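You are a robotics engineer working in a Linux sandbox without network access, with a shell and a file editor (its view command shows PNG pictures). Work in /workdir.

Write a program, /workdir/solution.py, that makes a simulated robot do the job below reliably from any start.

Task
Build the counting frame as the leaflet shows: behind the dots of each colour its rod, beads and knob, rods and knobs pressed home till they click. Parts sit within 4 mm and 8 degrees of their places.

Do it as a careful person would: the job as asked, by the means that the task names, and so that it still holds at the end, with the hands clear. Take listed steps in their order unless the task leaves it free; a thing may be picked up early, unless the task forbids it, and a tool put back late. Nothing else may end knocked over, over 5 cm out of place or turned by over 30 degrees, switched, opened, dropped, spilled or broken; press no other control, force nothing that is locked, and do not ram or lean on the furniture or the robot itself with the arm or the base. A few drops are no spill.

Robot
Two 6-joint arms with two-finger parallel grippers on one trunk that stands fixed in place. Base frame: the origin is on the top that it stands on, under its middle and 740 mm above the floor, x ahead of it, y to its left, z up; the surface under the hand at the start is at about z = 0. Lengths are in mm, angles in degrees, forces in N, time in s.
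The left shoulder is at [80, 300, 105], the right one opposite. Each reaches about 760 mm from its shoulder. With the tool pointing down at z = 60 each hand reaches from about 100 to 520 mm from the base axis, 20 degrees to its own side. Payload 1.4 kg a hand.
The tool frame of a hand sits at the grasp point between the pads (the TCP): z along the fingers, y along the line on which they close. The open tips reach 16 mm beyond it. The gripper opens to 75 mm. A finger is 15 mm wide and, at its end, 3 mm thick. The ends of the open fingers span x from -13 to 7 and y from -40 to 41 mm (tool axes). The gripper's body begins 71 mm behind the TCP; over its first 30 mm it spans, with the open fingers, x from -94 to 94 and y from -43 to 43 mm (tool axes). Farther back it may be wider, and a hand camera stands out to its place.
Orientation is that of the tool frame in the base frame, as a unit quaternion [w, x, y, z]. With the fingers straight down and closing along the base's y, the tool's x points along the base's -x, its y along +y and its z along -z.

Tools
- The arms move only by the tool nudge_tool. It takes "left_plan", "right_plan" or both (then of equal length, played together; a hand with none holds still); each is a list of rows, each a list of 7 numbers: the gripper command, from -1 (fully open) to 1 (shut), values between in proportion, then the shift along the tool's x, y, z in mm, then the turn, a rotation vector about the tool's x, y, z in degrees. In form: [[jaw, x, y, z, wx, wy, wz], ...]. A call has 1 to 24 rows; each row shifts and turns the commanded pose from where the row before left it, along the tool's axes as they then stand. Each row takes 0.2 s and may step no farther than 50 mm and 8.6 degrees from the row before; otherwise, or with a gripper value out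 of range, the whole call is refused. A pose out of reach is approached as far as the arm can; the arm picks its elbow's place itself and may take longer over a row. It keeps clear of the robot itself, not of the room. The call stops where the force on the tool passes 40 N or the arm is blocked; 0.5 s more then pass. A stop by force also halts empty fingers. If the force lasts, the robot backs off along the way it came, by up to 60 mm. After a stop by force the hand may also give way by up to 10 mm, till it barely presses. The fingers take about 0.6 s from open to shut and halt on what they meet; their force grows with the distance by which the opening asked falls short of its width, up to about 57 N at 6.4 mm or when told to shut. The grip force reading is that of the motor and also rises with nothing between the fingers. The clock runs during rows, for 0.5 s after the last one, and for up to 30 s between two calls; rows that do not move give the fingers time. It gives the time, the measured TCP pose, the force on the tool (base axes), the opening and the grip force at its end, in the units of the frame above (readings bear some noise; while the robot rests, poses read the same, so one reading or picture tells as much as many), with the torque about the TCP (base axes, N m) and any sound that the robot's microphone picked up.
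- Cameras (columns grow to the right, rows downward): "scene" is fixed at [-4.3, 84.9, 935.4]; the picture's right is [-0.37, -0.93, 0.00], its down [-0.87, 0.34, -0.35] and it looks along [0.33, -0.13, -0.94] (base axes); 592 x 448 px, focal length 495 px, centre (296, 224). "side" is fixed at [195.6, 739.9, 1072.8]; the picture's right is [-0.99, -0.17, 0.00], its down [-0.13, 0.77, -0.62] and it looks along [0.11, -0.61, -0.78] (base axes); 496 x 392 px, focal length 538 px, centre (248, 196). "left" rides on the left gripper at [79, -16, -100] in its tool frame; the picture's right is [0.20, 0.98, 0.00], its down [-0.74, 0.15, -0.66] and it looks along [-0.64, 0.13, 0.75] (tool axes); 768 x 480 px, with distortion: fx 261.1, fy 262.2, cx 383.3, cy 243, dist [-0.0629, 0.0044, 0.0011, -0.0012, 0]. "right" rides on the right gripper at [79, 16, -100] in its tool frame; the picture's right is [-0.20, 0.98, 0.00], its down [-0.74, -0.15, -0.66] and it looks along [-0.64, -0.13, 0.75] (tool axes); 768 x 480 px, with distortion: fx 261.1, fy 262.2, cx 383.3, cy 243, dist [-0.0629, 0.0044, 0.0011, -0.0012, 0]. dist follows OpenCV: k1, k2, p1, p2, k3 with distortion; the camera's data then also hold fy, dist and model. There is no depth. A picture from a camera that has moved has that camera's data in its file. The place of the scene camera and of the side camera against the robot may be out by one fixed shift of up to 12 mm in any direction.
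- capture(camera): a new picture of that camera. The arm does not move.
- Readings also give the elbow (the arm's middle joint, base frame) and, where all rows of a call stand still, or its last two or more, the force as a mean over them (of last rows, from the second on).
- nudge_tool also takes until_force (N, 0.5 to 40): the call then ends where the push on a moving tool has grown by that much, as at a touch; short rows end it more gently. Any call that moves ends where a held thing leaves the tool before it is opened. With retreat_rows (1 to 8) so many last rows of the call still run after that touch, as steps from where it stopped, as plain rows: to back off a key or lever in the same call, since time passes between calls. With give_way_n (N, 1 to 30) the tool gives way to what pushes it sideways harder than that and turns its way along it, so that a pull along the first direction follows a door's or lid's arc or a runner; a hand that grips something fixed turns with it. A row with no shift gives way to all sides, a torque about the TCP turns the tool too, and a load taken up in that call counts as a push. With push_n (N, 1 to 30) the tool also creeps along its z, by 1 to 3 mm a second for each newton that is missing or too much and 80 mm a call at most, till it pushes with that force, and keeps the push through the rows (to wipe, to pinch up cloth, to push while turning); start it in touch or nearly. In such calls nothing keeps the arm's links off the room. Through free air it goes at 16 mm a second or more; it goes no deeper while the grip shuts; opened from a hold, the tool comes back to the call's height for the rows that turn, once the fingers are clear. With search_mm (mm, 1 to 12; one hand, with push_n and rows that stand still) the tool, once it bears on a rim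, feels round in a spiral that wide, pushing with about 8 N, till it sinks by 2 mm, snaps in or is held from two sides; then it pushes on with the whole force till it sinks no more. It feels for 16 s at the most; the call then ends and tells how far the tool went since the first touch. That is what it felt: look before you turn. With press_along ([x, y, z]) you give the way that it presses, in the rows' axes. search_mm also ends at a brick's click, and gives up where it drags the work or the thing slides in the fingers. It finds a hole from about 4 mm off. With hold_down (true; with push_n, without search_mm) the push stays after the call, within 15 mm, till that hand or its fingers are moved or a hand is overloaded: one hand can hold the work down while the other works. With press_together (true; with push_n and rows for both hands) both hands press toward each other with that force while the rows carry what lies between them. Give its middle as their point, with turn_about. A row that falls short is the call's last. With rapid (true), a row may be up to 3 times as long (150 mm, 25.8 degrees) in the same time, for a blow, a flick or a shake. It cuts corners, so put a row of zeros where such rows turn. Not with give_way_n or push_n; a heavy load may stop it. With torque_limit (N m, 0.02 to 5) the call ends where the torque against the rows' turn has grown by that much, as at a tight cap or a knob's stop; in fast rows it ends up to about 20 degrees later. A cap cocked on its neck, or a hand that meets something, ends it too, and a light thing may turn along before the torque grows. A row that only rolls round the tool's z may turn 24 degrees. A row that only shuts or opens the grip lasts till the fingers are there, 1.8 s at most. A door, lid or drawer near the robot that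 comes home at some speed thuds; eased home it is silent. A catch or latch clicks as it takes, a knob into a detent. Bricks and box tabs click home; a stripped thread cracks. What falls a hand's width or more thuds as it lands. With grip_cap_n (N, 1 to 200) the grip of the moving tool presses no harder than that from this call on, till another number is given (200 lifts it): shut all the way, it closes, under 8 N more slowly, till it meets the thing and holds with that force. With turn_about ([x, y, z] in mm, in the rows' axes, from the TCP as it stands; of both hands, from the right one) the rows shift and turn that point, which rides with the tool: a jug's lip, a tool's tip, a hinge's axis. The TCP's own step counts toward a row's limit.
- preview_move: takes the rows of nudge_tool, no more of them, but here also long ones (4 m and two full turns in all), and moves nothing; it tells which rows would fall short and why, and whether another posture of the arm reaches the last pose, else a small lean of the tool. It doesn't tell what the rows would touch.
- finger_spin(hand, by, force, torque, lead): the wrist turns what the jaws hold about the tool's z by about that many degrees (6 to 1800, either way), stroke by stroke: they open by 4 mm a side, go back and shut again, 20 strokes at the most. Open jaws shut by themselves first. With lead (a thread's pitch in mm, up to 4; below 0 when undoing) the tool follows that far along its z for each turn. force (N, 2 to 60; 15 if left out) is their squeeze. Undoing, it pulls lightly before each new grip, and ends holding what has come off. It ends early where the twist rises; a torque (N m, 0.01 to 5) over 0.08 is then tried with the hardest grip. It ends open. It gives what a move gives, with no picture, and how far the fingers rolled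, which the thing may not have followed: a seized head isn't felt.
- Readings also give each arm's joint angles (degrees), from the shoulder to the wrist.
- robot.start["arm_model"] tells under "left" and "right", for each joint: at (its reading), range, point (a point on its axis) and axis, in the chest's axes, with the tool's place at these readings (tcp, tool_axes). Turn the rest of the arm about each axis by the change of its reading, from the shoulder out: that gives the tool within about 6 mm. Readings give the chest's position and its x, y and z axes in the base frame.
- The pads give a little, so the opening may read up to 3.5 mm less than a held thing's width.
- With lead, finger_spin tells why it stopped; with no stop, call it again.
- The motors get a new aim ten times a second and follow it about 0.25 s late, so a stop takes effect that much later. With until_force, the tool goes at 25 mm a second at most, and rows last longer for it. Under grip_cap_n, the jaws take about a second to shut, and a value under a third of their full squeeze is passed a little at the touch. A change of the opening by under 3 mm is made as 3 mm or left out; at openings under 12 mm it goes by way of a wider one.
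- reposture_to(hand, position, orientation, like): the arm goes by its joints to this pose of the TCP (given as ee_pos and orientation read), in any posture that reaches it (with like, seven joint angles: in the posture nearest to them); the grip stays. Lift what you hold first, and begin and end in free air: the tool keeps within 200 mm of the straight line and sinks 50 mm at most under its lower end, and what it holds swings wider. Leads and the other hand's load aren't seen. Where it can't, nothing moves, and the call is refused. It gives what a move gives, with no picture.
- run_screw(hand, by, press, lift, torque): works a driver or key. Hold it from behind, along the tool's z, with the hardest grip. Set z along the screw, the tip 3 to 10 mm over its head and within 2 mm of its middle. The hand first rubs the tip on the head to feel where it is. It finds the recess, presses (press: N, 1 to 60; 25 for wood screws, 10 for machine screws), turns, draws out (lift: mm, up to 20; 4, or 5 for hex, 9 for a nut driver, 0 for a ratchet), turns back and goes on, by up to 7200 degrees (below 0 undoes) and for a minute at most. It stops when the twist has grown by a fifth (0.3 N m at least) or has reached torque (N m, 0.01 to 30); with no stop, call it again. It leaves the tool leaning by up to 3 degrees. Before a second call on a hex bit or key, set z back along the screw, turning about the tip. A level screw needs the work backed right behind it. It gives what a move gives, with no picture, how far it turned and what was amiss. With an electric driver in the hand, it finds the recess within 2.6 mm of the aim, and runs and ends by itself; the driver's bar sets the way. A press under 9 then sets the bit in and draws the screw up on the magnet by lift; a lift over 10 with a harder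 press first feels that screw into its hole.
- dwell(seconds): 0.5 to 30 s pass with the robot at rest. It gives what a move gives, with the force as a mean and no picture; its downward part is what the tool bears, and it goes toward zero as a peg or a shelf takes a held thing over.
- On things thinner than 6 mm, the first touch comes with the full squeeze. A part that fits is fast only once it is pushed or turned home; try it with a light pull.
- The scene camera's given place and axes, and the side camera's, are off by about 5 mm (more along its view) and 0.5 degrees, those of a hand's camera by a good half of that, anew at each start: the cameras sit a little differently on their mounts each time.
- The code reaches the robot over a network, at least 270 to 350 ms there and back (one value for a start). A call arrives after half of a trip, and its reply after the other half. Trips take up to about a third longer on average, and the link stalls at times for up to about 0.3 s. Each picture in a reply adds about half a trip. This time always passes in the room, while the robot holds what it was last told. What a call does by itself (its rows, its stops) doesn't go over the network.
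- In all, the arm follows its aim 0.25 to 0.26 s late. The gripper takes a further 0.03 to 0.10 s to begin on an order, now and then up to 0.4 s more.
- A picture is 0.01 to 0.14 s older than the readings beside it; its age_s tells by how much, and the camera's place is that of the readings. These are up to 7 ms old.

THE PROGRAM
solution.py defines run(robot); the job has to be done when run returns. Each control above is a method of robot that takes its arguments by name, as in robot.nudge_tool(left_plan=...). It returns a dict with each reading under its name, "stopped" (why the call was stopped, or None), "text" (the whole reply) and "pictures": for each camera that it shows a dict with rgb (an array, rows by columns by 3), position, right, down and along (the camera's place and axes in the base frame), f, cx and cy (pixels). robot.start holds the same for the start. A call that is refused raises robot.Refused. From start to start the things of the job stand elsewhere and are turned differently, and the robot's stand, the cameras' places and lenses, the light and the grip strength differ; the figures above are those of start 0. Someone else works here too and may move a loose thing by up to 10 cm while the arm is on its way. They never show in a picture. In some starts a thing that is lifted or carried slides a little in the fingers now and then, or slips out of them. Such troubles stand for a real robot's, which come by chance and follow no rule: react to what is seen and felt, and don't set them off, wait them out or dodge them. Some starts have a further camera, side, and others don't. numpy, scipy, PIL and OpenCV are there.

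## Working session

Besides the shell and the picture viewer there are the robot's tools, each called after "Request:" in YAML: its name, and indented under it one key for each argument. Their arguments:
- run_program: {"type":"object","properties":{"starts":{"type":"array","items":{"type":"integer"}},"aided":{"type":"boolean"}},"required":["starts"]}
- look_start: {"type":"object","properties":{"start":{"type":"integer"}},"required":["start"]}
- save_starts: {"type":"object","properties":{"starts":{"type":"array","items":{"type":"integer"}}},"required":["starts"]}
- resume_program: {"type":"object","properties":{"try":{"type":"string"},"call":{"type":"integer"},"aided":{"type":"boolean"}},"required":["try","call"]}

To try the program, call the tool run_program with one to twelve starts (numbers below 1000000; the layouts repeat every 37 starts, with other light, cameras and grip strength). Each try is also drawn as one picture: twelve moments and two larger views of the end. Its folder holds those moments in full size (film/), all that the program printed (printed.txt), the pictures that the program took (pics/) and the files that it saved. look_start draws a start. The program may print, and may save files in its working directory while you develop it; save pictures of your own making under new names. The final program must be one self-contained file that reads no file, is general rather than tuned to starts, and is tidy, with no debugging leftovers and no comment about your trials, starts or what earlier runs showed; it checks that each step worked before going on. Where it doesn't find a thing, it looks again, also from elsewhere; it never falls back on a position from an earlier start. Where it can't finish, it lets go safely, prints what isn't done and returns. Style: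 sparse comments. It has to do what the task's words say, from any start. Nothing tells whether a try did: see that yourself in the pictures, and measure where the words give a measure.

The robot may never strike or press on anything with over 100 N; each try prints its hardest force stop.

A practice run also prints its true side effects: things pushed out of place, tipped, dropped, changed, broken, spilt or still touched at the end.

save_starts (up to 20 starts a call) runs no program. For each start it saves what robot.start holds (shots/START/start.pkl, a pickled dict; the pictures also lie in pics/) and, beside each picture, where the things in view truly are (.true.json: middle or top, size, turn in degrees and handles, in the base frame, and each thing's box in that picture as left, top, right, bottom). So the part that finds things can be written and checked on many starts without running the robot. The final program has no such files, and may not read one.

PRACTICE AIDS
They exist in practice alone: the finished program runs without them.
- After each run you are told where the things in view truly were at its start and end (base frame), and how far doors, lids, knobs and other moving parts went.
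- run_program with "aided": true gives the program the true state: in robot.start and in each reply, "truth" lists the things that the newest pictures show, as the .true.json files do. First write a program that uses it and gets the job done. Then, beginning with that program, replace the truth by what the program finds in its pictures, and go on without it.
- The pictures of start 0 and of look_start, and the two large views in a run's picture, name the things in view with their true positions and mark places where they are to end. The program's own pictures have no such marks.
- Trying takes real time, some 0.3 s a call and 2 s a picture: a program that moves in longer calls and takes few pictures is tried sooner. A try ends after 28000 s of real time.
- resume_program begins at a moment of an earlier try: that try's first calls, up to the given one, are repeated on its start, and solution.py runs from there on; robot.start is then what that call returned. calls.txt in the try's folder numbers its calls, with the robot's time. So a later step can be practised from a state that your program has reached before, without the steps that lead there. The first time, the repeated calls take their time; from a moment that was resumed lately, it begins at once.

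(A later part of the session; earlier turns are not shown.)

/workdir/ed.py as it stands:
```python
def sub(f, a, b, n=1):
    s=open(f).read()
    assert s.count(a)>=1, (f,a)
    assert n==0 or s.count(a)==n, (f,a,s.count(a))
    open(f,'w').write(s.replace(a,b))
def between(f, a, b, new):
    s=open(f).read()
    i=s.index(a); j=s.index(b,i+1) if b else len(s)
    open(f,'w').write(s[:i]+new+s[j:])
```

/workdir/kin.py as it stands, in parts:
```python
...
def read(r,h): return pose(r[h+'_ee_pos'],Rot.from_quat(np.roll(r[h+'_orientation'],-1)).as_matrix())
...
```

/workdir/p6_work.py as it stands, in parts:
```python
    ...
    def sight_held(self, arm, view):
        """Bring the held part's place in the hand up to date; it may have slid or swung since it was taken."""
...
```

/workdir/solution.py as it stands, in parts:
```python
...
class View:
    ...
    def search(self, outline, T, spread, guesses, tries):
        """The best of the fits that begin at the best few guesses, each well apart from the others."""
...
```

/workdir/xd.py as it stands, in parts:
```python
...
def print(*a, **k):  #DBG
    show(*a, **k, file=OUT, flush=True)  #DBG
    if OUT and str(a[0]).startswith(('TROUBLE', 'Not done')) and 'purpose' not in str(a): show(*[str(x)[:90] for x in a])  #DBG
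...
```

```bash
cd /workdir && grep -v '#DBG' p2_vision.py
```

```text
# ---------------------------------------------------------------- the parts (mm)

COLOURS = ("red", "yellow", "green", "blue")
BASE_HALF, BASE_TOP = np.array([145.0, 55.0]), 36.0
HOLE_RADIUS, HOLE_DEPTH = 6.3, 17.7
DOT_RADIUS, DOT_STEP, DOT_ROW = 4.7, 13.2, -37.0
ROD_RADIUS, PEG_RADIUS, PEG_LENGTH = 6.0, 4.0, 11.0
BEAD_RADIUS, BEAD_CORE, BEAD_HEIGHT = 22.5, 10.0, 34.0
KNOB_RADIUS = 14.6
TRAY_HALF, TRAY_FLOOR, TRAY_TOP, TRAY_WALL = np.array([154.0, 100.0]), 5.0, 22.0, 6.0
RACK_FLOOR, RACK_TOP, RACK_HALF = 9.0, 35.0, 21.0


def socket(colour):
    return np.array([70.0 * COLOURS.index(colour) - 105, 7, BASE_TOP])


def beads_for(colour):
    return COLOURS.index(colour) + 1


def rod_length(colour):
    return 22 + BEAD_HEIGHT * beads_for(colour) + PEG_LENGTH


def dots(colour):
    n = beads_for(colour)
    return np.array([[socket(colour)[0] + (i - (n - 1) / 2) * DOT_STEP, DOT_ROW, BASE_TOP] for i in range(n)])


def lattice(*axes):
    """All combinations of values; each axis is given as (reach, step)."""
    values = [np.arange(-round(reach / step), round(reach / step) + 1) * step for reach, step in axes]
    return np.array(list(itertools.product(*values)), float)


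def spokes(n):
    a = np.arange(n) * 2 * np.pi / n
    return np.stack([np.cos(a), np.sin(a), 0 * a], 1)


# An outline is a list of (kind of pixel inside, points, outward normals), as seen from an eye.

def disc_outline(kind, centre, radius, n):
    return [(kind, centre + radius * spokes(n), spokes(n))]


def round_outline(kind, eye, radius, half_height, core=0.0, power=2.0, n=60):
    """A turned body whose profile is a superellipse of this power, set out from the axis by core."""
    across, dual = spokes(n) @ align(UP, unit(-eye)).T, power / (power - 1)
    axes, distance = np.array([radius - core, half_height]), max(norm(eye), 2 * radius)
    lean = np.full((n, 1), radius / distance)
    for _ in range(3):
        N = across * np.sqrt(1 - lean ** 2) + unit(eye) * lean
        u = np.c_[norm(N[:, :2], axis=1), abs(N[:, 2])] * axes
        u = (u / norm(u, dual, axis=1, keepdims=True)) ** (dual - 1) * axes
        P = (core + u[:, :1]) * unit(N * [1, 1, 0]) + u[:, 1:] * np.sign(N[:, 2:]) * UP
        lean = (P * N).sum(1, keepdims=True) / distance
    return [(kind, P, N)]


def bead_outline(colour, eye):
    return round_outline(colour, eye, BEAD_RADIUS, BEAD_HEIGHT / 2, BEAD_CORE)


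def knob_outline(colour, eye):
    """Its glossy rim mirrors the ground, so a knob looks smaller than it is, the more so the darker its colour."""
    return round_outline(colour, eye, *[KNOB_RADIUS - (1.2 if colour == "blue" else 0.6)] * 2, power=2.5, n=48)


def held_outline(part, width, eye):
    """A bead or knob between the fingers. The side toward the palm lies in deep shade, and a bead is squashed."""
    if part.kind == "knob":
        (_, P, N), = round_outline(part.colour, eye, KNOB_RADIUS, KNOB_RADIUS + 0.8, power=2.5, n=72)
    else:
        (_, P, N), = part.outline(eye)
        P = P * [1, min((width + 2) / (2 * BEAD_RADIUS), 1), 1]
    shade = N[:, 0] > 0.3
    return [(part.colour, P[~shade], N[~shade]), ("dark", P[shade], N[shade])]


def tube_outline(kind, eye, foot, radius, low, high, ends, step=2.5):
    flat = (eye - foot) * [1, 1, 0]
    toward, s = unit(flat), min(radius / max(norm(flat), 1e-6), 1.0)
    heights = np.arange(low + 1.5, high - 1, step)[:, None] * UP
    out = []
    for side in (-1, 1):
        N = toward * s + side * np.sqrt(1 - s * s) * np.cross(UP, toward)
        out.append((kind, foot + radius * N + heights, np.tile(N, (len(heights), 1))))
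    for z, way in ends:
        ring = spokes(12) @ turn(2, heading(toward)).T
        N = ring[(ring @ toward) * (1 if (eye[2] - foot[2] - z) * way < 0 else -1) > 0.4]
        out.append((kind, foot + z * UP + radius * N, N))
    return out


def peg_outline(colour, eye, top=np.zeros(3)):
    neck = top - PEG_LENGTH * UP
    arc = spokes(16)[np.arange(-3, 4)] @ turn(2, heading(eye - top)).T
    above = eye[2] > neck[2]
    rim = (colour, neck + PEG_RADIUS * arc, UP - arc) if above else (colour, neck + ROD_RADIUS * arc, UP + 0 * arc)
    return tube_outline("wood", eye, top, PEG_RADIUS, -PEG_LENGTH, -1, [(-1, 1)], 1.5) + [rim, rim]


def rod_outline(colour, eye, foot=np.zeros(3), low=0.0, high=None):
    """A rod with its foot at this place, of whose shaft only the stretch from low to high shows."""
    length = rod_length(colour)
    return (tube_outline(colour, eye, foot, ROD_RADIUS, low, high or length - PEG_LENGTH, [(low, -1)] * 2)
            + peg_outline(colour, eye, foot + length * UP))


def box_outline(eye, half, top, corner):
    out = []
    for axis, side in itertools.product((0, 1), (-1, 1)):
        along = np.arange(corner - half[1 - axis], half[1 - axis] - corner + 1, 4.0)
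        P = np.zeros((len(along), 3))
        P[:, 1 - axis], P[:, axis] = along, side * half[axis]
        P[:, 2] = 0 if eye[axis] * side > half[axis] else top
        out.append(("wood", P, np.tile(side * np.eye(3)[axis], (len(P), 1))))
    return out


def tray_outline(eye):
    return box_outline(eye, TRAY_HALF, TRAY_TOP, 16)


def board_outline(eye, fitted=()):
    out = box_outline(eye, BASE_HALF, BASE_TOP, 5)
    for colour in COLOURS:
        if all(part.colour != colour for part in fitted):
            out += disc_outline("hole", socket(colour), HOLE_RADIUS, 16)
        for dot in dots(colour):
            out += disc_outline(colour, dot, DOT_RADIUS, 8)
    return out


# A finger, level by level: z, the x of its slanting back, its inner and its outer y from the pad.
FINGER = np.array([[14, -6, 0.6, 2.5], [0, -17, 0.2, 4.9], [-13.7, -27, 0.7, 7.3], [-43, -58, 3, 19.8],
                   [-55, -80, 3.5, 24.6], [-68, -94, 3.5, 24.6]])
FINGER_FRONT = 7.0


def finger_at(z):
    return [np.interp(-z, -FINGER[:, 0], FINGER[:, i]) for i in (1, 2, 3)]


def finger_outline(width, eye):
    out = []
    z = np.arange(11.0, -44, -2)
    back, inner, outer = finger_at(z)
    for side in (-1, 1):
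        way = np.tile([0.0, side, 0], (len(z), 1))
        out.append(("dark", np.c_[0 * z + FINGER_FRONT, side * (width / 2 + outer), z], way))
        out.append(("dark", np.c_[back, side * (width / 2 + inner), z][z > -30], -way[z > -30]))
        out.append(("dark", np.tile([FINGER_FRONT, side * (width / 2 + 1.4), 13.7], (4, 1)), np.tile(UP, (4, 1))))
    return out


def hand_hulls(width):
    hulls = [np.array(list(itertools.product((-94, 7), (-62, 62), (-62, -99))), float)]
    for side, i in itertools.product((-1, 1), range(len(FINGER) - 1)):
        hulls.append(np.array([[x, side * (width / 2 + y), z] for z, back, inner, outer in FINGER[i:i + 2]
                               for x in (back, FINGER_FRONT) for y in (inner, outer)]))
    return hulls


def string(a, b, radius, step):
    """Balls (x, y, z, radius) in a row from a to b."""
    a, b = np.asarray(a, float), np.asarray(b, float)
    P = np.linspace(a, b, 2 + int(norm(b - a) / step))
    return np.c_[P, np.full(len(P), radius)]


def moved(T, balls):
    return np.c_[apply(T, balls[:, :3]), balls[:, 3]]


@functools.lru_cache(None)
def hand_balls(width, camera):
    balls, camera = [], np.array(camera)
    for side, z in itertools.product((-1, 1), np.arange(13.0, -66, -8.5)):
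        back, inner, outer = finger_at(z)
        r, y = (outer - inner) / 2, side * (width + inner + outer) / 2
        balls.append(string([back + r, y, z], [FINGER_FRONT - r, y, z], r, 9 + r))
    for y, z in itertools.product(np.linspace(-37, 37, 6), (-72, -90)):
        balls.append(string([-86, y, z], [-1, y, z], 10, 16))
    return np.vstack(balls + [string([-45, 0, -110], [-45, 0, -200], 33, 25),
                              string([-10, 0, -135], camera + [10, 0, -14], 12, 16), [[*camera + [10, 0, -12], 25]]])


class Part:
    """A rod, bead or knob. T is the pose of a rod's foot, or of the middle of a bead or knob."""
    RADIUS = {"rod": ROD_RADIUS, "bead": BEAD_RADIUS, "knob": KNOB_RADIUS}
    BELOW = {"rod": 0.0, "bead": BEAD_HEIGHT / 2, "knob": KNOB_RADIUS}

    def __init__(self, kind, colour, T=np.eye(4)):
        self.kind, self.colour, self.T = kind, colour, T
        self.name, self.radius, self.below = colour + " " + kind, self.RADIUS[kind], self.BELOW[kind]
        # The way that the bore of a bead runs, if it has tipped over.
        self.tipped = None

    @property
    def place(self):
        return self.T[:3, 3]

    @property
    def tip(self):
        return apply(self.T, -self.below * UP)

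    def at(self, T):
        return Part(self.kind, self.colour, T)

    def outline(self, eye):
        return {"rod": rod_outline, "bead": bead_outline, "knob": knob_outline}[self.kind](self.colour, eye)

    def balls(self):
        if self.kind == "rod":
            return moved(self.T, string(5 * UP, (rod_length(self.colour) - 5) * UP, ROD_RADIUS + 0.5, 8))
        return np.array([[*self.place, self.radius]])

    def hull(self, eye):
        return apply(self.T, np.vstack([P for _, P, _ in self.outline(apply(inv(self.T), eye))]))


# ---------------------------------------------------------------- pictures

TABLE_CHROMA = np.array([-0.09, -0.22])
CELL = 3.0
GROUND = np.stack(np.meshgrid(np.arange(20, 620, CELL), np.arange(-800, 560, CELL), [0.0], indexing="ij"), -1)[:, :, 0]


def balanced(chroma):
    """Chroma without the picture's colour cast, which the green table gives away."""
    off, cast = chroma[::4, ::4].reshape(-1, 2) - TABLE_CHROMA, np.zeros(2)
    for reach in (0.12, 0.08, 0.05):
        table = (abs(off - cast) < [reach, 1.4 * reach]).all(1) & (off.sum(1) < 0.1)
        if table.mean() > 0.04:
            cast = np.median(off[table], 0)
    return chroma - cast.astype(np.float32)


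# The ways that a bead's bore may run.
BORES = np.vstack([UP] + [np.sin(tip) * spokes(round(45 * np.sin(tip))) + np.cos(tip) * UP for tip in np.radians(np.arange(8, 90, 8))])


class Fit:
    """A fitted pose, in the camera's frame (X) and the base frame (T), and how many outline points bear it out."""

    def __init__(self, X, T, information, seen, found):
        self.X, self.T, self.information, self.seen, self.found = X, T, information, seen.sum(), found.sum()
        self.share, self.shown = self.found / max(self.seen, 1), seen.mean()


class View:
    """A picture, its pixels sorted into kinds, and outlines fitted to it."""

    def __init__(self, picture):
        self.focal = np.array([picture["f"], picture.get("fy", picture["f"])])
        self.middle = np.array([picture["cx"], picture["cy"]]) - 0.5
        self.dist = np.array(picture.get("dist", np.zeros(5)), float)
        axes = np.c_[picture["right"], picture["down"], picture["along"]]
        self.T = pose(picture["position"], Rotation.from_matrix(axes).as_matrix())
        self.rgb = cv2.GaussianBlur(np.asarray(picture["rgb"], np.float32), (0, 0), 0.6)
        log, value = np.log(self.rgb + 8), self.rgb.max(2)
        self.chroma = balanced(log[..., ::2] - log[..., 1:2])
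        r, b = self.chroma[..., 0], self.chroma[..., 1]
        maps = {"red": ramp(r, 0.5, 0.8) * ramp(b, -0.75, -0.55),
                "yellow": ramp(-b, 0.7, 1.0) * ramp(r, -0.15, 0) * ramp(-r, -0.7, -0.5),
                "green": ramp(-r - b / 2, 0.28, 0.55) * ramp(-b, 0.1, 0.3) * ramp(-r, -0.08, 0.08),
                "blue": ramp(b - r, 0.05, 0.5) * ramp(b, -0.05, 0.12),
                "dark": 1.5 * np.log(160 / np.clip(value, 30, 160)),
                "hole": 1 - ramp(value / cv2.medianBlur(value.astype(np.uint8), 61).clip(1), 0.5, 0.8)}
        maps["wood"] = ramp(r - b, 0.26, 0.4) * ramp(r, 0.01, 0.09) * (1 - maps["red"]) * (1 - maps["yellow"])
        self.maps = {kind: m.astype(np.float32) for kind, m in maps.items()}
        self.shape, self.soft = value.shape, {}
        self.clear = np.ones(self.shape, np.float32)

    def pixel(self, P):
        z = np.maximum(P[..., 2], 1e-3)
        x, y = P[..., 0] / z, P[..., 1] / z
        k1, k2, p1, p2, _ = self.dist
        r2 = np.minimum(x * x + y * y, 9)
        gain = 1 + k1 * r2 + k2 * r2 * r2
        u = x * gain + 2 * p1 * x * y + p2 * (r2 + 2 * x * x)
        v = y * gain + p1 * (r2 + 2 * y * y) + 2 * p2 * x * y
        return np.clip(np.stack([u, v], -1) * self.focal + self.middle, -3000, 3000)

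    def project(self, points):
        return self.pixel(apply(inv(self.T), points))

    @staticmethod
    def sample(image, uv):
        uv = np.asarray(uv, np.float32)
        flat = uv.reshape(-1, uv.shape[-2], 2)
        return cv2.remap(image, flat, None, cv2.INTER_LINEAR).reshape(uv.shape[:-1] + image.shape[2:])

    def ground(self, image, z):
        """The image as a map of the table, for things at this height."""
        return self.sample(image, self.project(GROUND + z * UP))

    def hide(self, hulls, margin=2):
        """Leave out the pixels that these convex things (points in the base frame) cover."""
        mask = np.ones(self.shape, np.uint8)
        for P in hulls:
            P = apply(inv(self.T), P)
            P = P[P[:, 2] > 5]
            if len(P) > 2:
                cv2.fillConvexPoly(mask, cv2.convexHull(np.rint(self.pixel(P)).astype(np.int32)), 0)
        view = copy.copy(self)
        view.clear = self.clear * cv2.erode(mask, np.ones((2 * margin + 1,) * 2))
        return view

    def whole(self):
        view = copy.copy(self)
        view.clear = np.ones_like(self.clear)
        return view

    def without(self, parts):
        return self.hide([part.hull(self.T[:3, 3]) for part in parts])

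    def painted(self, part):
        """The share of the part's colour where it ought to show, or 0 if little of that is in view."""
        outside = self.whole().hide([part.hull(self.T[:3, 3])], 0).clear
        inside = cv2.erode(1 - outside, np.ones((3, 3))) > 0
        shown = inside & (self.clear > 0)
        return (self.maps[part.colour][shown] > 0.4).mean() if shown.sum() > max(0.25 * inside.sum(), 20) else 0

    def bores(self, bead):
        """For each of the BORES, how clearly a dark mouth shows at its nearer end, and how it suits the bead's outline."""
        toward = unit(self.T[:3, 3] - bead.place)
        ends = BORES * np.sign(BORES @ toward)[:, None]
        across = unit(np.cross(ends, [0.6, 0.8, 0.1]))
        rings = spokes(10) @ np.stack([across, np.cross(ends, across), ends], 1)
        uv = np.stack([self.project(bead.place + 16 * ends[:, None] + radius * rings) for radius in (2, 5, 11)])
        values = self.sample(self.rgb.max(2), uv)
        inner, outer = values[:2].mean((0, 2)), np.percentile(values[2], 30, axis=1)
        shown = self.sample(self.clear, uv).min((0, 2)) * ramp(ends @ toward, 0.2, 0.5)
        unlike = np.min([norm(np.cross(BORES - way * bead.T[:3, 2], toward), axis=1) for way in (1, -1)], 0)
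        return shown * np.maximum(outer - inner, 0) / (np.median(values[2]) + 10), 0.25 * np.exp(-(unlike / 0.35) ** 2)

    def edges(self, kind, P, N, reach):
        """How far outward the true edge lies from each outline point, and how a shift of the point moves it."""
        uv = self.pixel(P)
        along = unit(self.pixel(P + 0.1 * unit(np.cross(N, P))) - uv)
        out = along[:, ::-1] * [1, -1]
        slope = np.stack([((self.pixel(P + 0.01 * e) - uv) * out).sum(1) * 100 for e in np.eye(3)], 1)
        flip = np.sign((slope * N).sum(1))[:, None]
        out, slope = out * flip, slope * flip
        steps, k = np.arange(-reach - 2.5, reach + 2.6, 0.5), 5
        inside = self.sample(self.maps[kind], uv[:, None] + steps[:, None] * out[:, None])
        total = np.cumsum(np.pad(inside, ((0, 0), (1, 0))), 1)
        i = np.arange(k, len(steps) - k)
        contrast = (total[:, i] - total[:, i - k] - total[:, i + k + 1] + total[:, i + 1]) / k
        best = np.argmax(contrast - 0.15 * abs(steps[i]) / reach, 1)
        offset, near = steps[i][best], np.arange(-2.5, 2.6, 0.5)
        for _ in range(2):
            spots = uv[:, None] + (offset[:, None] + near)[..., None] * out[:, None]
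            colours = self.sample(self.rgb, spots) ** 2 / 128
            a, b = colours[:, :2].mean(1), colours[:, -2:].mean(1)
            noise = 9 * np.eye(3) + 0.02 * (a[:, :, None] * a[:, None] + b[:, :, None] * b[:, None])
            probe = np.linalg.solve(noise, (a - b)[..., None])[..., 0]
            mix = ((colours - b[:, None]) * probe[:, None]).sum(2) / np.maximum(((a - b) * probe).sum(1), 1e-3)[:, None]
            offset = offset + np.clip((np.clip(mix[:, 1:-1], -0.1, 1.1).mean(1) - 0.5) * 4.5, -1.5, 1.5)
        seen = (self.sample(self.clear, uv[:, None] + near[:, None] * out[:, None]).min(1) > 0.99) & (P[:, 2] > 20)
        found = seen & (contrast.max(1) > 0.35) & (self.sample(self.clear, spots).min(1) > 0.99)
        return offset, slope, seen, found

    def fit(self, outline, T, spread, start=None, reaches=(6, 4, 2, 2), swell=0.02):
        """Lay outline(eye) on the picture's edges, beginning at the pose start, if one is given.

        spread is the doubt in the pose T (mm, degrees), swell that in how fat the thing looks (pixels)."""
        prior = np.diag(np.r_[spread, swell] ** -2.0)
        X0, X = inv(self.T) @ T, inv(self.T) @ (T if start is None else start)
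        for reach in reaches:
            parts, rows = {}, []
            for kind, P, N in outline(inv(X)[:3, 3]):
                parts.setdefault(kind, []).append(np.c_[P, N])
            for kind, pieces in parts.items():
                P, N = np.hsplit(np.vstack(pieces), 2)
                if len(P):
                    offset, slope, seen, found = self.edges(kind, apply(X, P), N @ X[:3, :3].T, reach)
                    slope = slope @ X[:3, :3]
                    rows.append(np.c_[slope, np.radians(np.cross(P, slope)), np.ones(len(P)), offset, seen, found])
            rows = np.vstack(rows)
            J, (offset, seen, found) = rows[:, :7], rows[:, 7:].T
            drift, x = np.r_[twist(inv(X0) @ X), 0], np.zeros(7)
            for k in range(8):
                weight = found / (1 + ((offset - J @ x) / max(0.8, reach * 0.85 ** k)) ** 2) ** 2
                information = J.T @ (J * weight[:, None])
                x = np.linalg.solve(information + prior, J.T @ (weight * offset) - prior @ drift)
            X = X @ pose(x[:3], rotation(x[3:6]))
        return Fit(X, self.T @ X, information[:6, :6], seen, found * (abs(offset - J @ x) < 1.3))

    def match(self, outline, poses, gap):
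        """How well the outline matches at each of many poses near one another; gap is in pixels."""
        score, poses = np.zeros(len(poses)), inv(self.T) @ poses
        for kind, P, N in outline(inv(poses[len(poses) // 2])[:3, 3]):
            if len(P):
                if kind not in self.soft:
                    self.soft[kind] = cv2.GaussianBlur(self.maps[kind], (0, 0), 1.5)
                uv, beyond = (self.pixel(Q @ poses[:, :3, :3].transpose(0, 2, 1) + poses[:, None, :3, 3])
                              for Q in (P, P + 0.1 * N))
                a, b = (uv + d * unit(beyond - uv) for d in (-gap, gap))
                step = np.tanh(self.sample(self.soft[kind], a) - self.sample(self.soft[kind], b))
                score += (step * self.sample(self.clear, a) * self.sample(self.clear, b)).sum(1)
        return score

    def best_of(self, outline, poses, gap=3.5):
        return poses[np.argmax(self.match(outline, poses, gap))]

    def swung(self, T, reach, step, roll=0):
        """The poses that T would have if the camera were turned by up to so many degrees."""
        swings = pose([0, 0, 0], rotation(lattice((reach, step), (reach, step), (roll, 3))))
        return self.T @ swings @ inv(self.T) @ T

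    def search(self, outline, T, spread, guesses, tries):
        """The best of the fits that begin at the best few guesses, each well apart from the others."""
        score, fits = self.match(outline, guesses, 3.5), []
        spots = self.project(guesses[:, :3, 3])
        while len(fits) < tries and not any(fit.share > 0.9 for fit in fits):
            best = score.argmax()
            fits.append(self.fit(outline, T, spread, guesses[best], (8, 5, 3, 2, 2), 0.3))
            score[norm(spots - spots[best], axis=1) < 10] = -np.inf
        return max(fits, key=lambda fit: fit.found * fit.share)


def flat(x, y, yaw):
    return pose(np.stack([x, y, 0 * np.asarray(x)], -1), turn(2, yaw))


def on_table(T):
    return flat(T[0, 3], T[1, 3], heading(T[:3, 0]))


def around(T, reach, step, swing=(0, 1)):
    """Poses on the level round T, and turned by up to the swing."""
    return T @ flat(*lattice((reach, step), (reach, step), swing).T)


def peaks(score, least, most):
    """Cells of the highest local peaks of a map."""
    cells = np.argwhere((score >= cv2.dilate(score, np.ones((9, 9)))) & (score > least))
    return [tuple(cell) for cell in sorted(cells, key=lambda cell: -score[tuple(cell)])[:most]]


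def blur(image, mm):
    return cv2.GaussianBlur(image, (0, 0), mm / CELL)


def sight_racked(view, rod, lean=3.0):
    """Fit a rod that stands in the rack, where it can lean a little."""
    sunk = RACK_TOP - RACK_FLOOR
    T, G = rod.T @ pose(sunk * UP), lattice((10, 2), (10, 2), (lean, 3), (lean, 3))
    guesses = T @ pose(G[:, :3] * [1, 1, 0], turn(0, G[:, 2]) @ turn(1, G[:, 3]))
    outline = functools.partial(rod_outline, rod.colour, foot=-sunk * UP, low=sunk)
    fit = view.fit(outline, T, [8, 8, 1, lean, lean, 0.01], view.best_of(outline, guesses), swell=1)
    fit.T = fit.T @ pose(-sunk * UP)
    return fit


def sight_loose(view, part, reach, tipped):
    """Fit a loose part within reach of its place. tipped: a bead may lie on its side."""
    if part.kind == "rod":
        return sight_racked(view, part, 1.4)
    start = view.best_of(part.outline, around(part.T, reach, 2))
    fit = view.fit(part.outline, part.T, [8, 8, 2, 0.3, 0.3, 0.01], start, (5, 3, 2), 0.15 if part.kind == "bead" else 0.5)
    if tipped and part.kind == "bead" and 0.35 < fit.share < 0.8:
        for R in turn(2, [0, 60, 120]) @ turn(1, 80):
            T = pose(part.place + 2 * UP, R)
            lying = view.fit(part.outline, T, [4, 4, 4, 30, 30, 0.01], pose(fit.T[:3, 3], R), (6, 5, 3, 2), 0.15)
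            if lying.share > max(fit.share + 0.1, 0.8):
                return lying
    return fit


def spot_parts(view, board, begun):
    """Loose parts in a picture: a rating of each sighting, the part, and the signs of a bead's bore.

    Once the work has begun, a bead may have fallen, and lie on its side or on the board."""
    found = []
    floors = [("rod", RACK_FLOOR), ("bead", TRAY_FLOOR), ("knob", TRAY_FLOOR)] + [("bead", BASE_TOP)] * begun
    for (kind, floor), colour in itertools.product(floors, COLOURS):
        part = Part(kind, colour)
        rest = floor + part.below
        heights = np.arange(RACK_TOP + 5, rod_length(colour) - 5, 9) if kind == "rod" else [rest]
        painted = np.mean([view.ground(view.maps[colour] * view.clear, z) for z in heights], 0)
        for cell in peaks(blur(painted, 0.6 * part.radius) - blur(painted, 1.5 * part.radius), 0.15, 7):
            T = pose(GROUND[cell] + rest * UP)
            sight, on_board = view.T[:3, 3] - T[:3, 3], apply(inv(board), T[:3, 3])[:2]
            threaded = min(norm(on_board - socket(c)[:2]) for c in COLOURS) < 20
            if sight[2] > 0.4 * norm(sight) and (abs(on_board) < BASE_HALF).all() == (floor == BASE_TOP) and not threaded:
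                fit = sight_loose(view, part.at(T), 6, begun)
                if fit.shown > 0.55 and fit.share > 0.66 and abs(fit.T[2, 3] - rest) < 9:
                    mouths, shapes = view.bores(part.at(fit.T)) if kind == "bead" else np.zeros((2, len(BORES)))
                    rating = fit.share * fit.shown - norm(sight) / 4000 + 0.3 * mouths.max()
                    found.append((rating, part.at(pose([*fit.T[:2, 3], rest])), mouths + shapes))
    return found


def spot_board(view, fitted=(), headings=np.arange(0, 360, 2.0)):
    """Search a picture for the board. Returns the best fit, or None."""
    maps = {kind: blur(view.ground(view.maps[kind], BASE_TOP), 2) for kind in COLOURS + ("wood", "hole")}
    corners = lattice((140, 35), (50, 25), (0, 1))
    rim = corners[(abs(corners[:, :2]) == [140, 50]).any(1)]
    marks = [("wood", rim * [0.97, 0.92, 0], 2.0), ("wood", rim * [1.1, 1.28, 0], -2.0),
             ("hole", np.array([socket(colour) for colour in COLOURS]), 1.0)]
    marks += [(colour, dots(colour), 0.2 * beads_for(colour)) for colour in COLOURS]
    for part in fitted:
        if part.kind == "bead":
            maps[part] = blur(view.ground(view.maps[part.colour], part.place[2]), 12)
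            marks.append((part, part.place[None], 2 / beads_for(part.colour)))
    cells = np.argwhere(blur(maps["wood"], 25 if fitted else 12) > 0.3)
    best, yaws = np.zeros(GROUND.shape[:2], np.float32), np.zeros(GROUND.shape[:2])
    padded = {kind: np.pad(image, 70) for kind, image in maps.items()}
    for yaw in headings:
        score = 0
        for kind, P, weight in marks:
            offsets = np.rint(P @ turn(2, yaw).T / CELL).astype(int)[:, :2] + 70
            stride = [padded[kind].shape[1], 1]
            score = score + weight * padded[kind].take((offsets @ stride)[:, None] + cells @ stride).mean(0)
        better = tuple(cells[score > best[tuple(cells.T)]].T)
        yaws[better] = yaw
        np.maximum.at(best, tuple(cells.T), score)
    guesses = [flat(*GROUND[cell][:2], yaws[cell]) for cell in peaks(best, 1.5, 4)]
    outline = functools.partial(board_outline, fitted=fitted)
    fits = [view.without([part.at(T @ part.T) for part in fitted]).fit(outline, T, [8, 8, 4, 1, 1, 3]) for T in guesses]
    return max([fit for fit in fits if fit.found > 110 and fit.share > 0.58], key=lambda fit: fit.found, default=None)


def spot_wall(view, board):
    """The y of the wall on the right, where the table's colour ends."""
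    chroma, clear = view.ground(view.chroma, 0), view.ground(view.clear, 0) > 0.99
    near = clear & (norm(GROUND - board[:3, 3], axis=2) < 220) & (view.ground(view.maps["wood"], 0) < 0.1)
    table = np.median(chroma[near], 0)
    bare = clear & (abs(blur(chroma, 3) - table) < [0.06, 0.15]).all(2)
    end = GROUND[0, np.argmax(cv2.erode(bare.astype(np.uint8), np.ones((7, 1))).sum(0) > 15), 1]
    return min(end, board[1, 3] - 200)


def spot_tray(views, near):
    T = flat(near[0], near[1], 0)
    fits = [view.search(tray_outline, T, [50, 50, 0.1, 0.1, 0.1, 20], around(T, 55, 5, (24, 2)), 3) for view in views]
    return max([fit for fit in fits if fit.found > 70 and fit.share > 0.6], key=lambda fit: fit.found, default=None)
```

```bash
cd /workdir && cat fin.sh mk.sh && grep -n "touching" p6_work.py | head -30 && wc -l p*.py
```

```text
cd /workdir; cat p1_geom.py p2_vision.py p3_arm.py p4_room.py p5_job.py p6_work.py | grep -v '#DBG' > solution.py; python3 -c "import solution"
cd /workdir; cat p1_geom.py xd.py p2_vision.py p3_arm.py p4_room.py p5_job.py p6_work.py "$@" > solution.py; python3 -c "import solution"
45:    def sight_entry(self, arm, step, E, reach=2, touching=False):
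48:        if touching:
69:        if not seen and not touching:
  166 p1_geom.py
  548 p2_vision.py
  267 p3_arm.py
  154 p4_room.py
  285 p5_job.py
  458 p6_work.py
 1878 total
```

```bash
cd /workdir && sed -n 1,140p p6_work.py
```

```text
    # ------------------------------------------------------------ looking closely

    def sight_part(self, arm, part, reach):
        """Bring a loose part's place up to date by the hand's camera."""
        view = arm.look()
        fit = sight_racked(view, part) if part.kind == "rod" else sight_loose(view, part, reach, part.tipped is not None)
        LOG(view, 'part %s %.2f %.2f' % (part.name, fit.share, fit.shown), (part, fit))  #DBG
        if fit.share < (0.3 if part.kind == "bead" and reach < 5 else 0.5) or fit.shown < 0.3:
            raise Trouble("the %s is not where it was" % part.name)
        print('  seen', fit.T[:3, 3] - part.place, round(fit.share, 2), round(fit.shown, 2), fit.T[:2, 2] * 57 if part.kind == 'rod' else '')  #DBG
        part.T = fit.T if part.kind == "rod" else pose(fit.T[:3, 3])

    def sight_held(self, arm, view):
        """Bring the held part's place in the hand up to date; it may have slid or swung since it was taken."""
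        held, tool = arm.held, arm.tool
        if not arm.gripping:
            raise Trouble("the %s has left the hand" % held.name)
        if held.kind == "rod":
            foot = -inv(arm.taken)[2, 3] * UP
            outline = functools.partial(rod_outline, held.colour, foot=foot, high=-foot[2] - 18)
            T, G = tool @ arm.taken @ pose(-foot), lattice((16, 1), (16, 0.7))
            guesses = T @ pose(G[:, :1] * UP) @ pose([0, 0, 0], turn(1, G[:, 1]))
            view = view.whole()
            tip, peg = (view.match(lambda eye: outline(eye)[end], guesses, 3) for end in (slice(2, 4), slice(4, None)))
            start = guesses[np.argmax(6 * tip + peg - 0.3 * norm(G, axis=1))]
            fit = view.fit(outline, T, [0.4, 0.6, 2.5, 0.7, 6, 0.01], start, (3, 2, 2), 1)
        else:
            foot, outline = np.zeros(3), functools.partial(held_outline, held, arm.width)
            start = view.best_of(outline, tool @ held.T @ pose(lattice((8, 1), (0, 1), (8, 1))))
            fit = view.fit(outline, tool @ arm.taken, [3, 0.7, 3, 0.01, 0.01, 0.01], start, (4, 3, 2), 0.15)
        if fit.share > 0.3:
            held.T = inv(tool) @ fit.T @ pose(foot)
        LOG(view, 'held %s %.2f %.2f' % (held.name, fit.share, fit.shown), (held, fit), taken=arm.taken)  #DBG

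    def sight_board(self, view, reach):
        view = view.without(self.room.built())
        fit = view.search(self.board_outline, self.site, [4, 4, 3, 0.6, 0.6, 1.5], view.swung(self.site, reach, 0.6), 3)
        if fit.found > 30 and fit.share > 0.55:
            self.set_board(fit.T)
            return True
        print('  board lost', fit.found, fit.seen)  #DBG
        return False

    def sight_entry(self, arm, step, E, reach=2, touching=False):
        """The entry E anew, seen in the same picture as the held part. Its x is the way that the camera looks."""
        view = arm.look()
        if touching:
            LOG(view, 'touch ' + step.name)  #DBG
        else:
            self.sight_held(arm, view)
        if step is arm.source:
            return E
        view = view.without([arm.load])
        seen = self.sight_board(view, reach)
        top = self.site @ pose(entry(step))
        LOGS[-1]['more'].update(site=self.site, top0=top, E=E)  #DBG
        if step.kind != "rod":
            def outline(eye):
                shaft = tube_outline(step.colour, eye, np.zeros(3), ROD_RADIUS, -40, -PEG_LENGTH, [])
                return peg_outline(step.colour, eye) + (shaft if step.kind == "bead" else [])

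            start = view.best_of(outline, around(top, 6, 1), 2.5)
            peg = view.fit(outline, top, [1.5, 1.5, 1, 0.3, 0.3, 0.01], start, (3, 2, 2), 0.5)
            print('  peg', peg.T[:3, 3] - top[:3, 3], peg.found, peg.seen)  #DBG
            if peg.found >= 10 and peg.share > 0.55:
                top, seen = peg.T, True
        LOGS[-1]['more'].update(top=top)  #DBG
        if not seen and not touching:
            raise Trouble("the board is not where it was")
        return pose(top[:3, 3], align(E[:3, 2], self.site[:3, 2]) @ E[:3, :3])

    def is_seated(self, view, step):
        self.sight_board(view, 3)
        eye, part = view.T[:3, 3], step.at(self.site @ step.T)
        before = [p for p in self.room.built() if p.colour != step.colour and norm((p.place - eye)[:2]) < norm((part.place - eye)[:2])]
        LOG(view, 'seat %s %.2f' % (step.name, view.without(before).painted(part)), (part, part))  #DBG
        print('  painted', step.name, round(float(view.without(before).painted(part)), 2))  #DBG
        return view.without(before).painted(part) > 0.8

    def unseated(self, arm, steps):
        """Those of these parts that do not show on their seats, from here or from other sides."""
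        middle = apply(self.room.board, np.mean([step.place for step in steps], 0))
        for tries in range(4):
            if tries:
                postures = self.room.lookouts(arm, [middle], (150, 330), 0.3, True)
                if not len(postures):
                    break
                self.room.travel(arm, postures[0])
            view = arm.look()
            steps = [step for step in steps if not self.is_seated(view, step)]
            if not steps:
                break
        return steps

    # ------------------------------------------------------------ handling

    def approach(self, arm, goal, standoffs, skip):
        """Travel to the first easy one of these standoffs (back, up) from a pose."""
        runs = np.array([[backed(goal, back * s, up * (0.6 + 0.4 * s)) for s in (0.3, 0.65, 1)] for back, up in standoffs])
        burdens = self.room.burden(arm, runs, arm.opening if arm.held is None else arm.width, arm.held, skip)
        if np.isinf(burdens).all():
            raise Trouble("no room to approach")
        self.room.travel(arm, arm.kin.inverse(runs[np.argmin(burdens + 3 * np.arange(len(runs))), -1]))

    def reach_for(self, grasp):
        """Bring the open fingers round a loose part, by sight."""
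        arm, part = grasp.arm, grasp.part

        def goal():
            return grasp_of(part, grasp.R, grasp.rise)

        arm.opening = OPENING[part.kind]
        self.approach(arm, goal(), [(65, 30), (45, 25)] if part.kind == "rod" else [(25, 70), (10, 50)], [part])
        self.sight_part(arm, part, 16)
        arm.glide(backed(goal(), 28, 8) if part.kind == "rod" else backed(goal(), 4, 28), 10)
        self.sight_part(arm, part, 4)
        if self.room.clearance(arm, arm.kin.inverse(goal()[None]), arm.opening, None, [part], True)[0] < -3:
            raise Trouble("no room for the fingers at the %s" % part.name)
        arm.glide(goal(), free=False)
        for last in (False, False, False, False, True):
            if part.kind != "rod":
                self.sight_part(arm, part, 2)
            miss = apply(inv(arm.tool), goal()[:3, 3])
            print('  miss', miss)  #DBG
            if norm(miss / LEEWAY[part.kind]) < (2 if last else 1):
                return
            if last or norm(miss) > 12:
                arm.glide(shifted(arm.tool, 25 * UP))
                raise Trouble("something keeps the fingers from the %s" % part.name)
            arm.inch(np.zeros(3), [goal()[:3, 3]], True)

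    def shut(self, arm, part):
        """Shut the fingers. On a bead, a grip that is slack or not at rest is let go at once, before it can overshoot."""
        if part.kind != "bead":
            return arm.grip(0, 8, grip_cap_n=200)
        cap = SQUEEZE
        for tries in range(12):
            if tries:
                arm.grip(OPENING["bead"], 1)
```

```bash
cd /workdir && python3 - <<'E'
from ed import *
sub('p6_work.py', """        if touching:
            LOG(view, 'touch ' + step.name)  #DBG
        else:
            self.sight_held(arm, view)
""", """        if touching: LOG(view, 'touch ' + step.name)  #DBG
        if not touching:
            self.sight_held(arm, view)
""", 1)
E
sh fin.sh; wc solution.py
cat > lint.py <<'E'
import ast, builtins, symtable, sys, re
src=open('solution.py').read()
tree=ast.parse(src)
top=symtable.symtable(src,'s','exec')
glob={s.get_name() for s in top.get_symbols() if s.is_assigned() or s.is_imported() or s.is_namespace()}
used=set()
def walk(t,path):
    for s in t.get_symbols():
        n=s.get_name()
        if s.is_global() and s.is_referenced():
            used.add(n)
            if n not in glob and not hasattr(builtins,n): print('UNDEFINED',path,n)
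    for c in t.get_children(): walk(c,path+[c.get_name()])
walk(top,[])
print('unused globals',sorted(glob-used))
for f in ast.walk(tree):
    if isinstance(f,(ast.FunctionDef,ast.Lambda)):
        st={n.id for n in ast.walk(f) if isinstance(n,ast.Name) and isinstance(n.ctx,ast.Store)}|{a.arg for a in f.args.args}
        ld={n.id for n in ast.walk(f) if isinstance(n,ast.Name) and isinstance(n.ctx,ast.Load)}
        un=st-ld-{'_','self'}
        if un: print('unused',getattr(f,'name','lambda'),f.lineno,un)
attrs_load={n.attr for n in ast.walk(tree) if isinstance(n,ast.Attribute) and isinstance(n.ctx,ast.Load)}
attrs_store={n.attr for n in ast.walk(tree) if isinstance(n,ast.Attribute) and isinstance(n.ctx,ast.Store)}
print('attrs never read',attrs_store-attrs_load)
for c in ast.walk(tree):
    if isinstance(c,ast.ClassDef):
        for f in c.body:
            if isinstance(f,ast.FunctionDef) and f.name not in attrs_load and not f.name.startswith('__'): print('method unused',c.name,f.name)
for i,l in enumerate(src.split('\n'),1):
    if re.search(r'LOG|CALLS|Spy|pickle|open\(|truth|print\(',l): print(i,l.strip())
    if len(l)>140: print('long',i,len(l))
E
python3 lint.py
```

```text
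 1825 11434 90778 solution.py
unused globals ['angle', 'run']
unused finger_outline 315 {'eye'}
unused stand_up 1580 {'left'}
unused lambda 1334 {'p'}
attrs never read set()
1793 print("Trying again:", trouble)
1816 print("Not done: " + ", ".join(missing) if missing else "The counting frame is built.")
1824 print("Giving up:", trouble)
```

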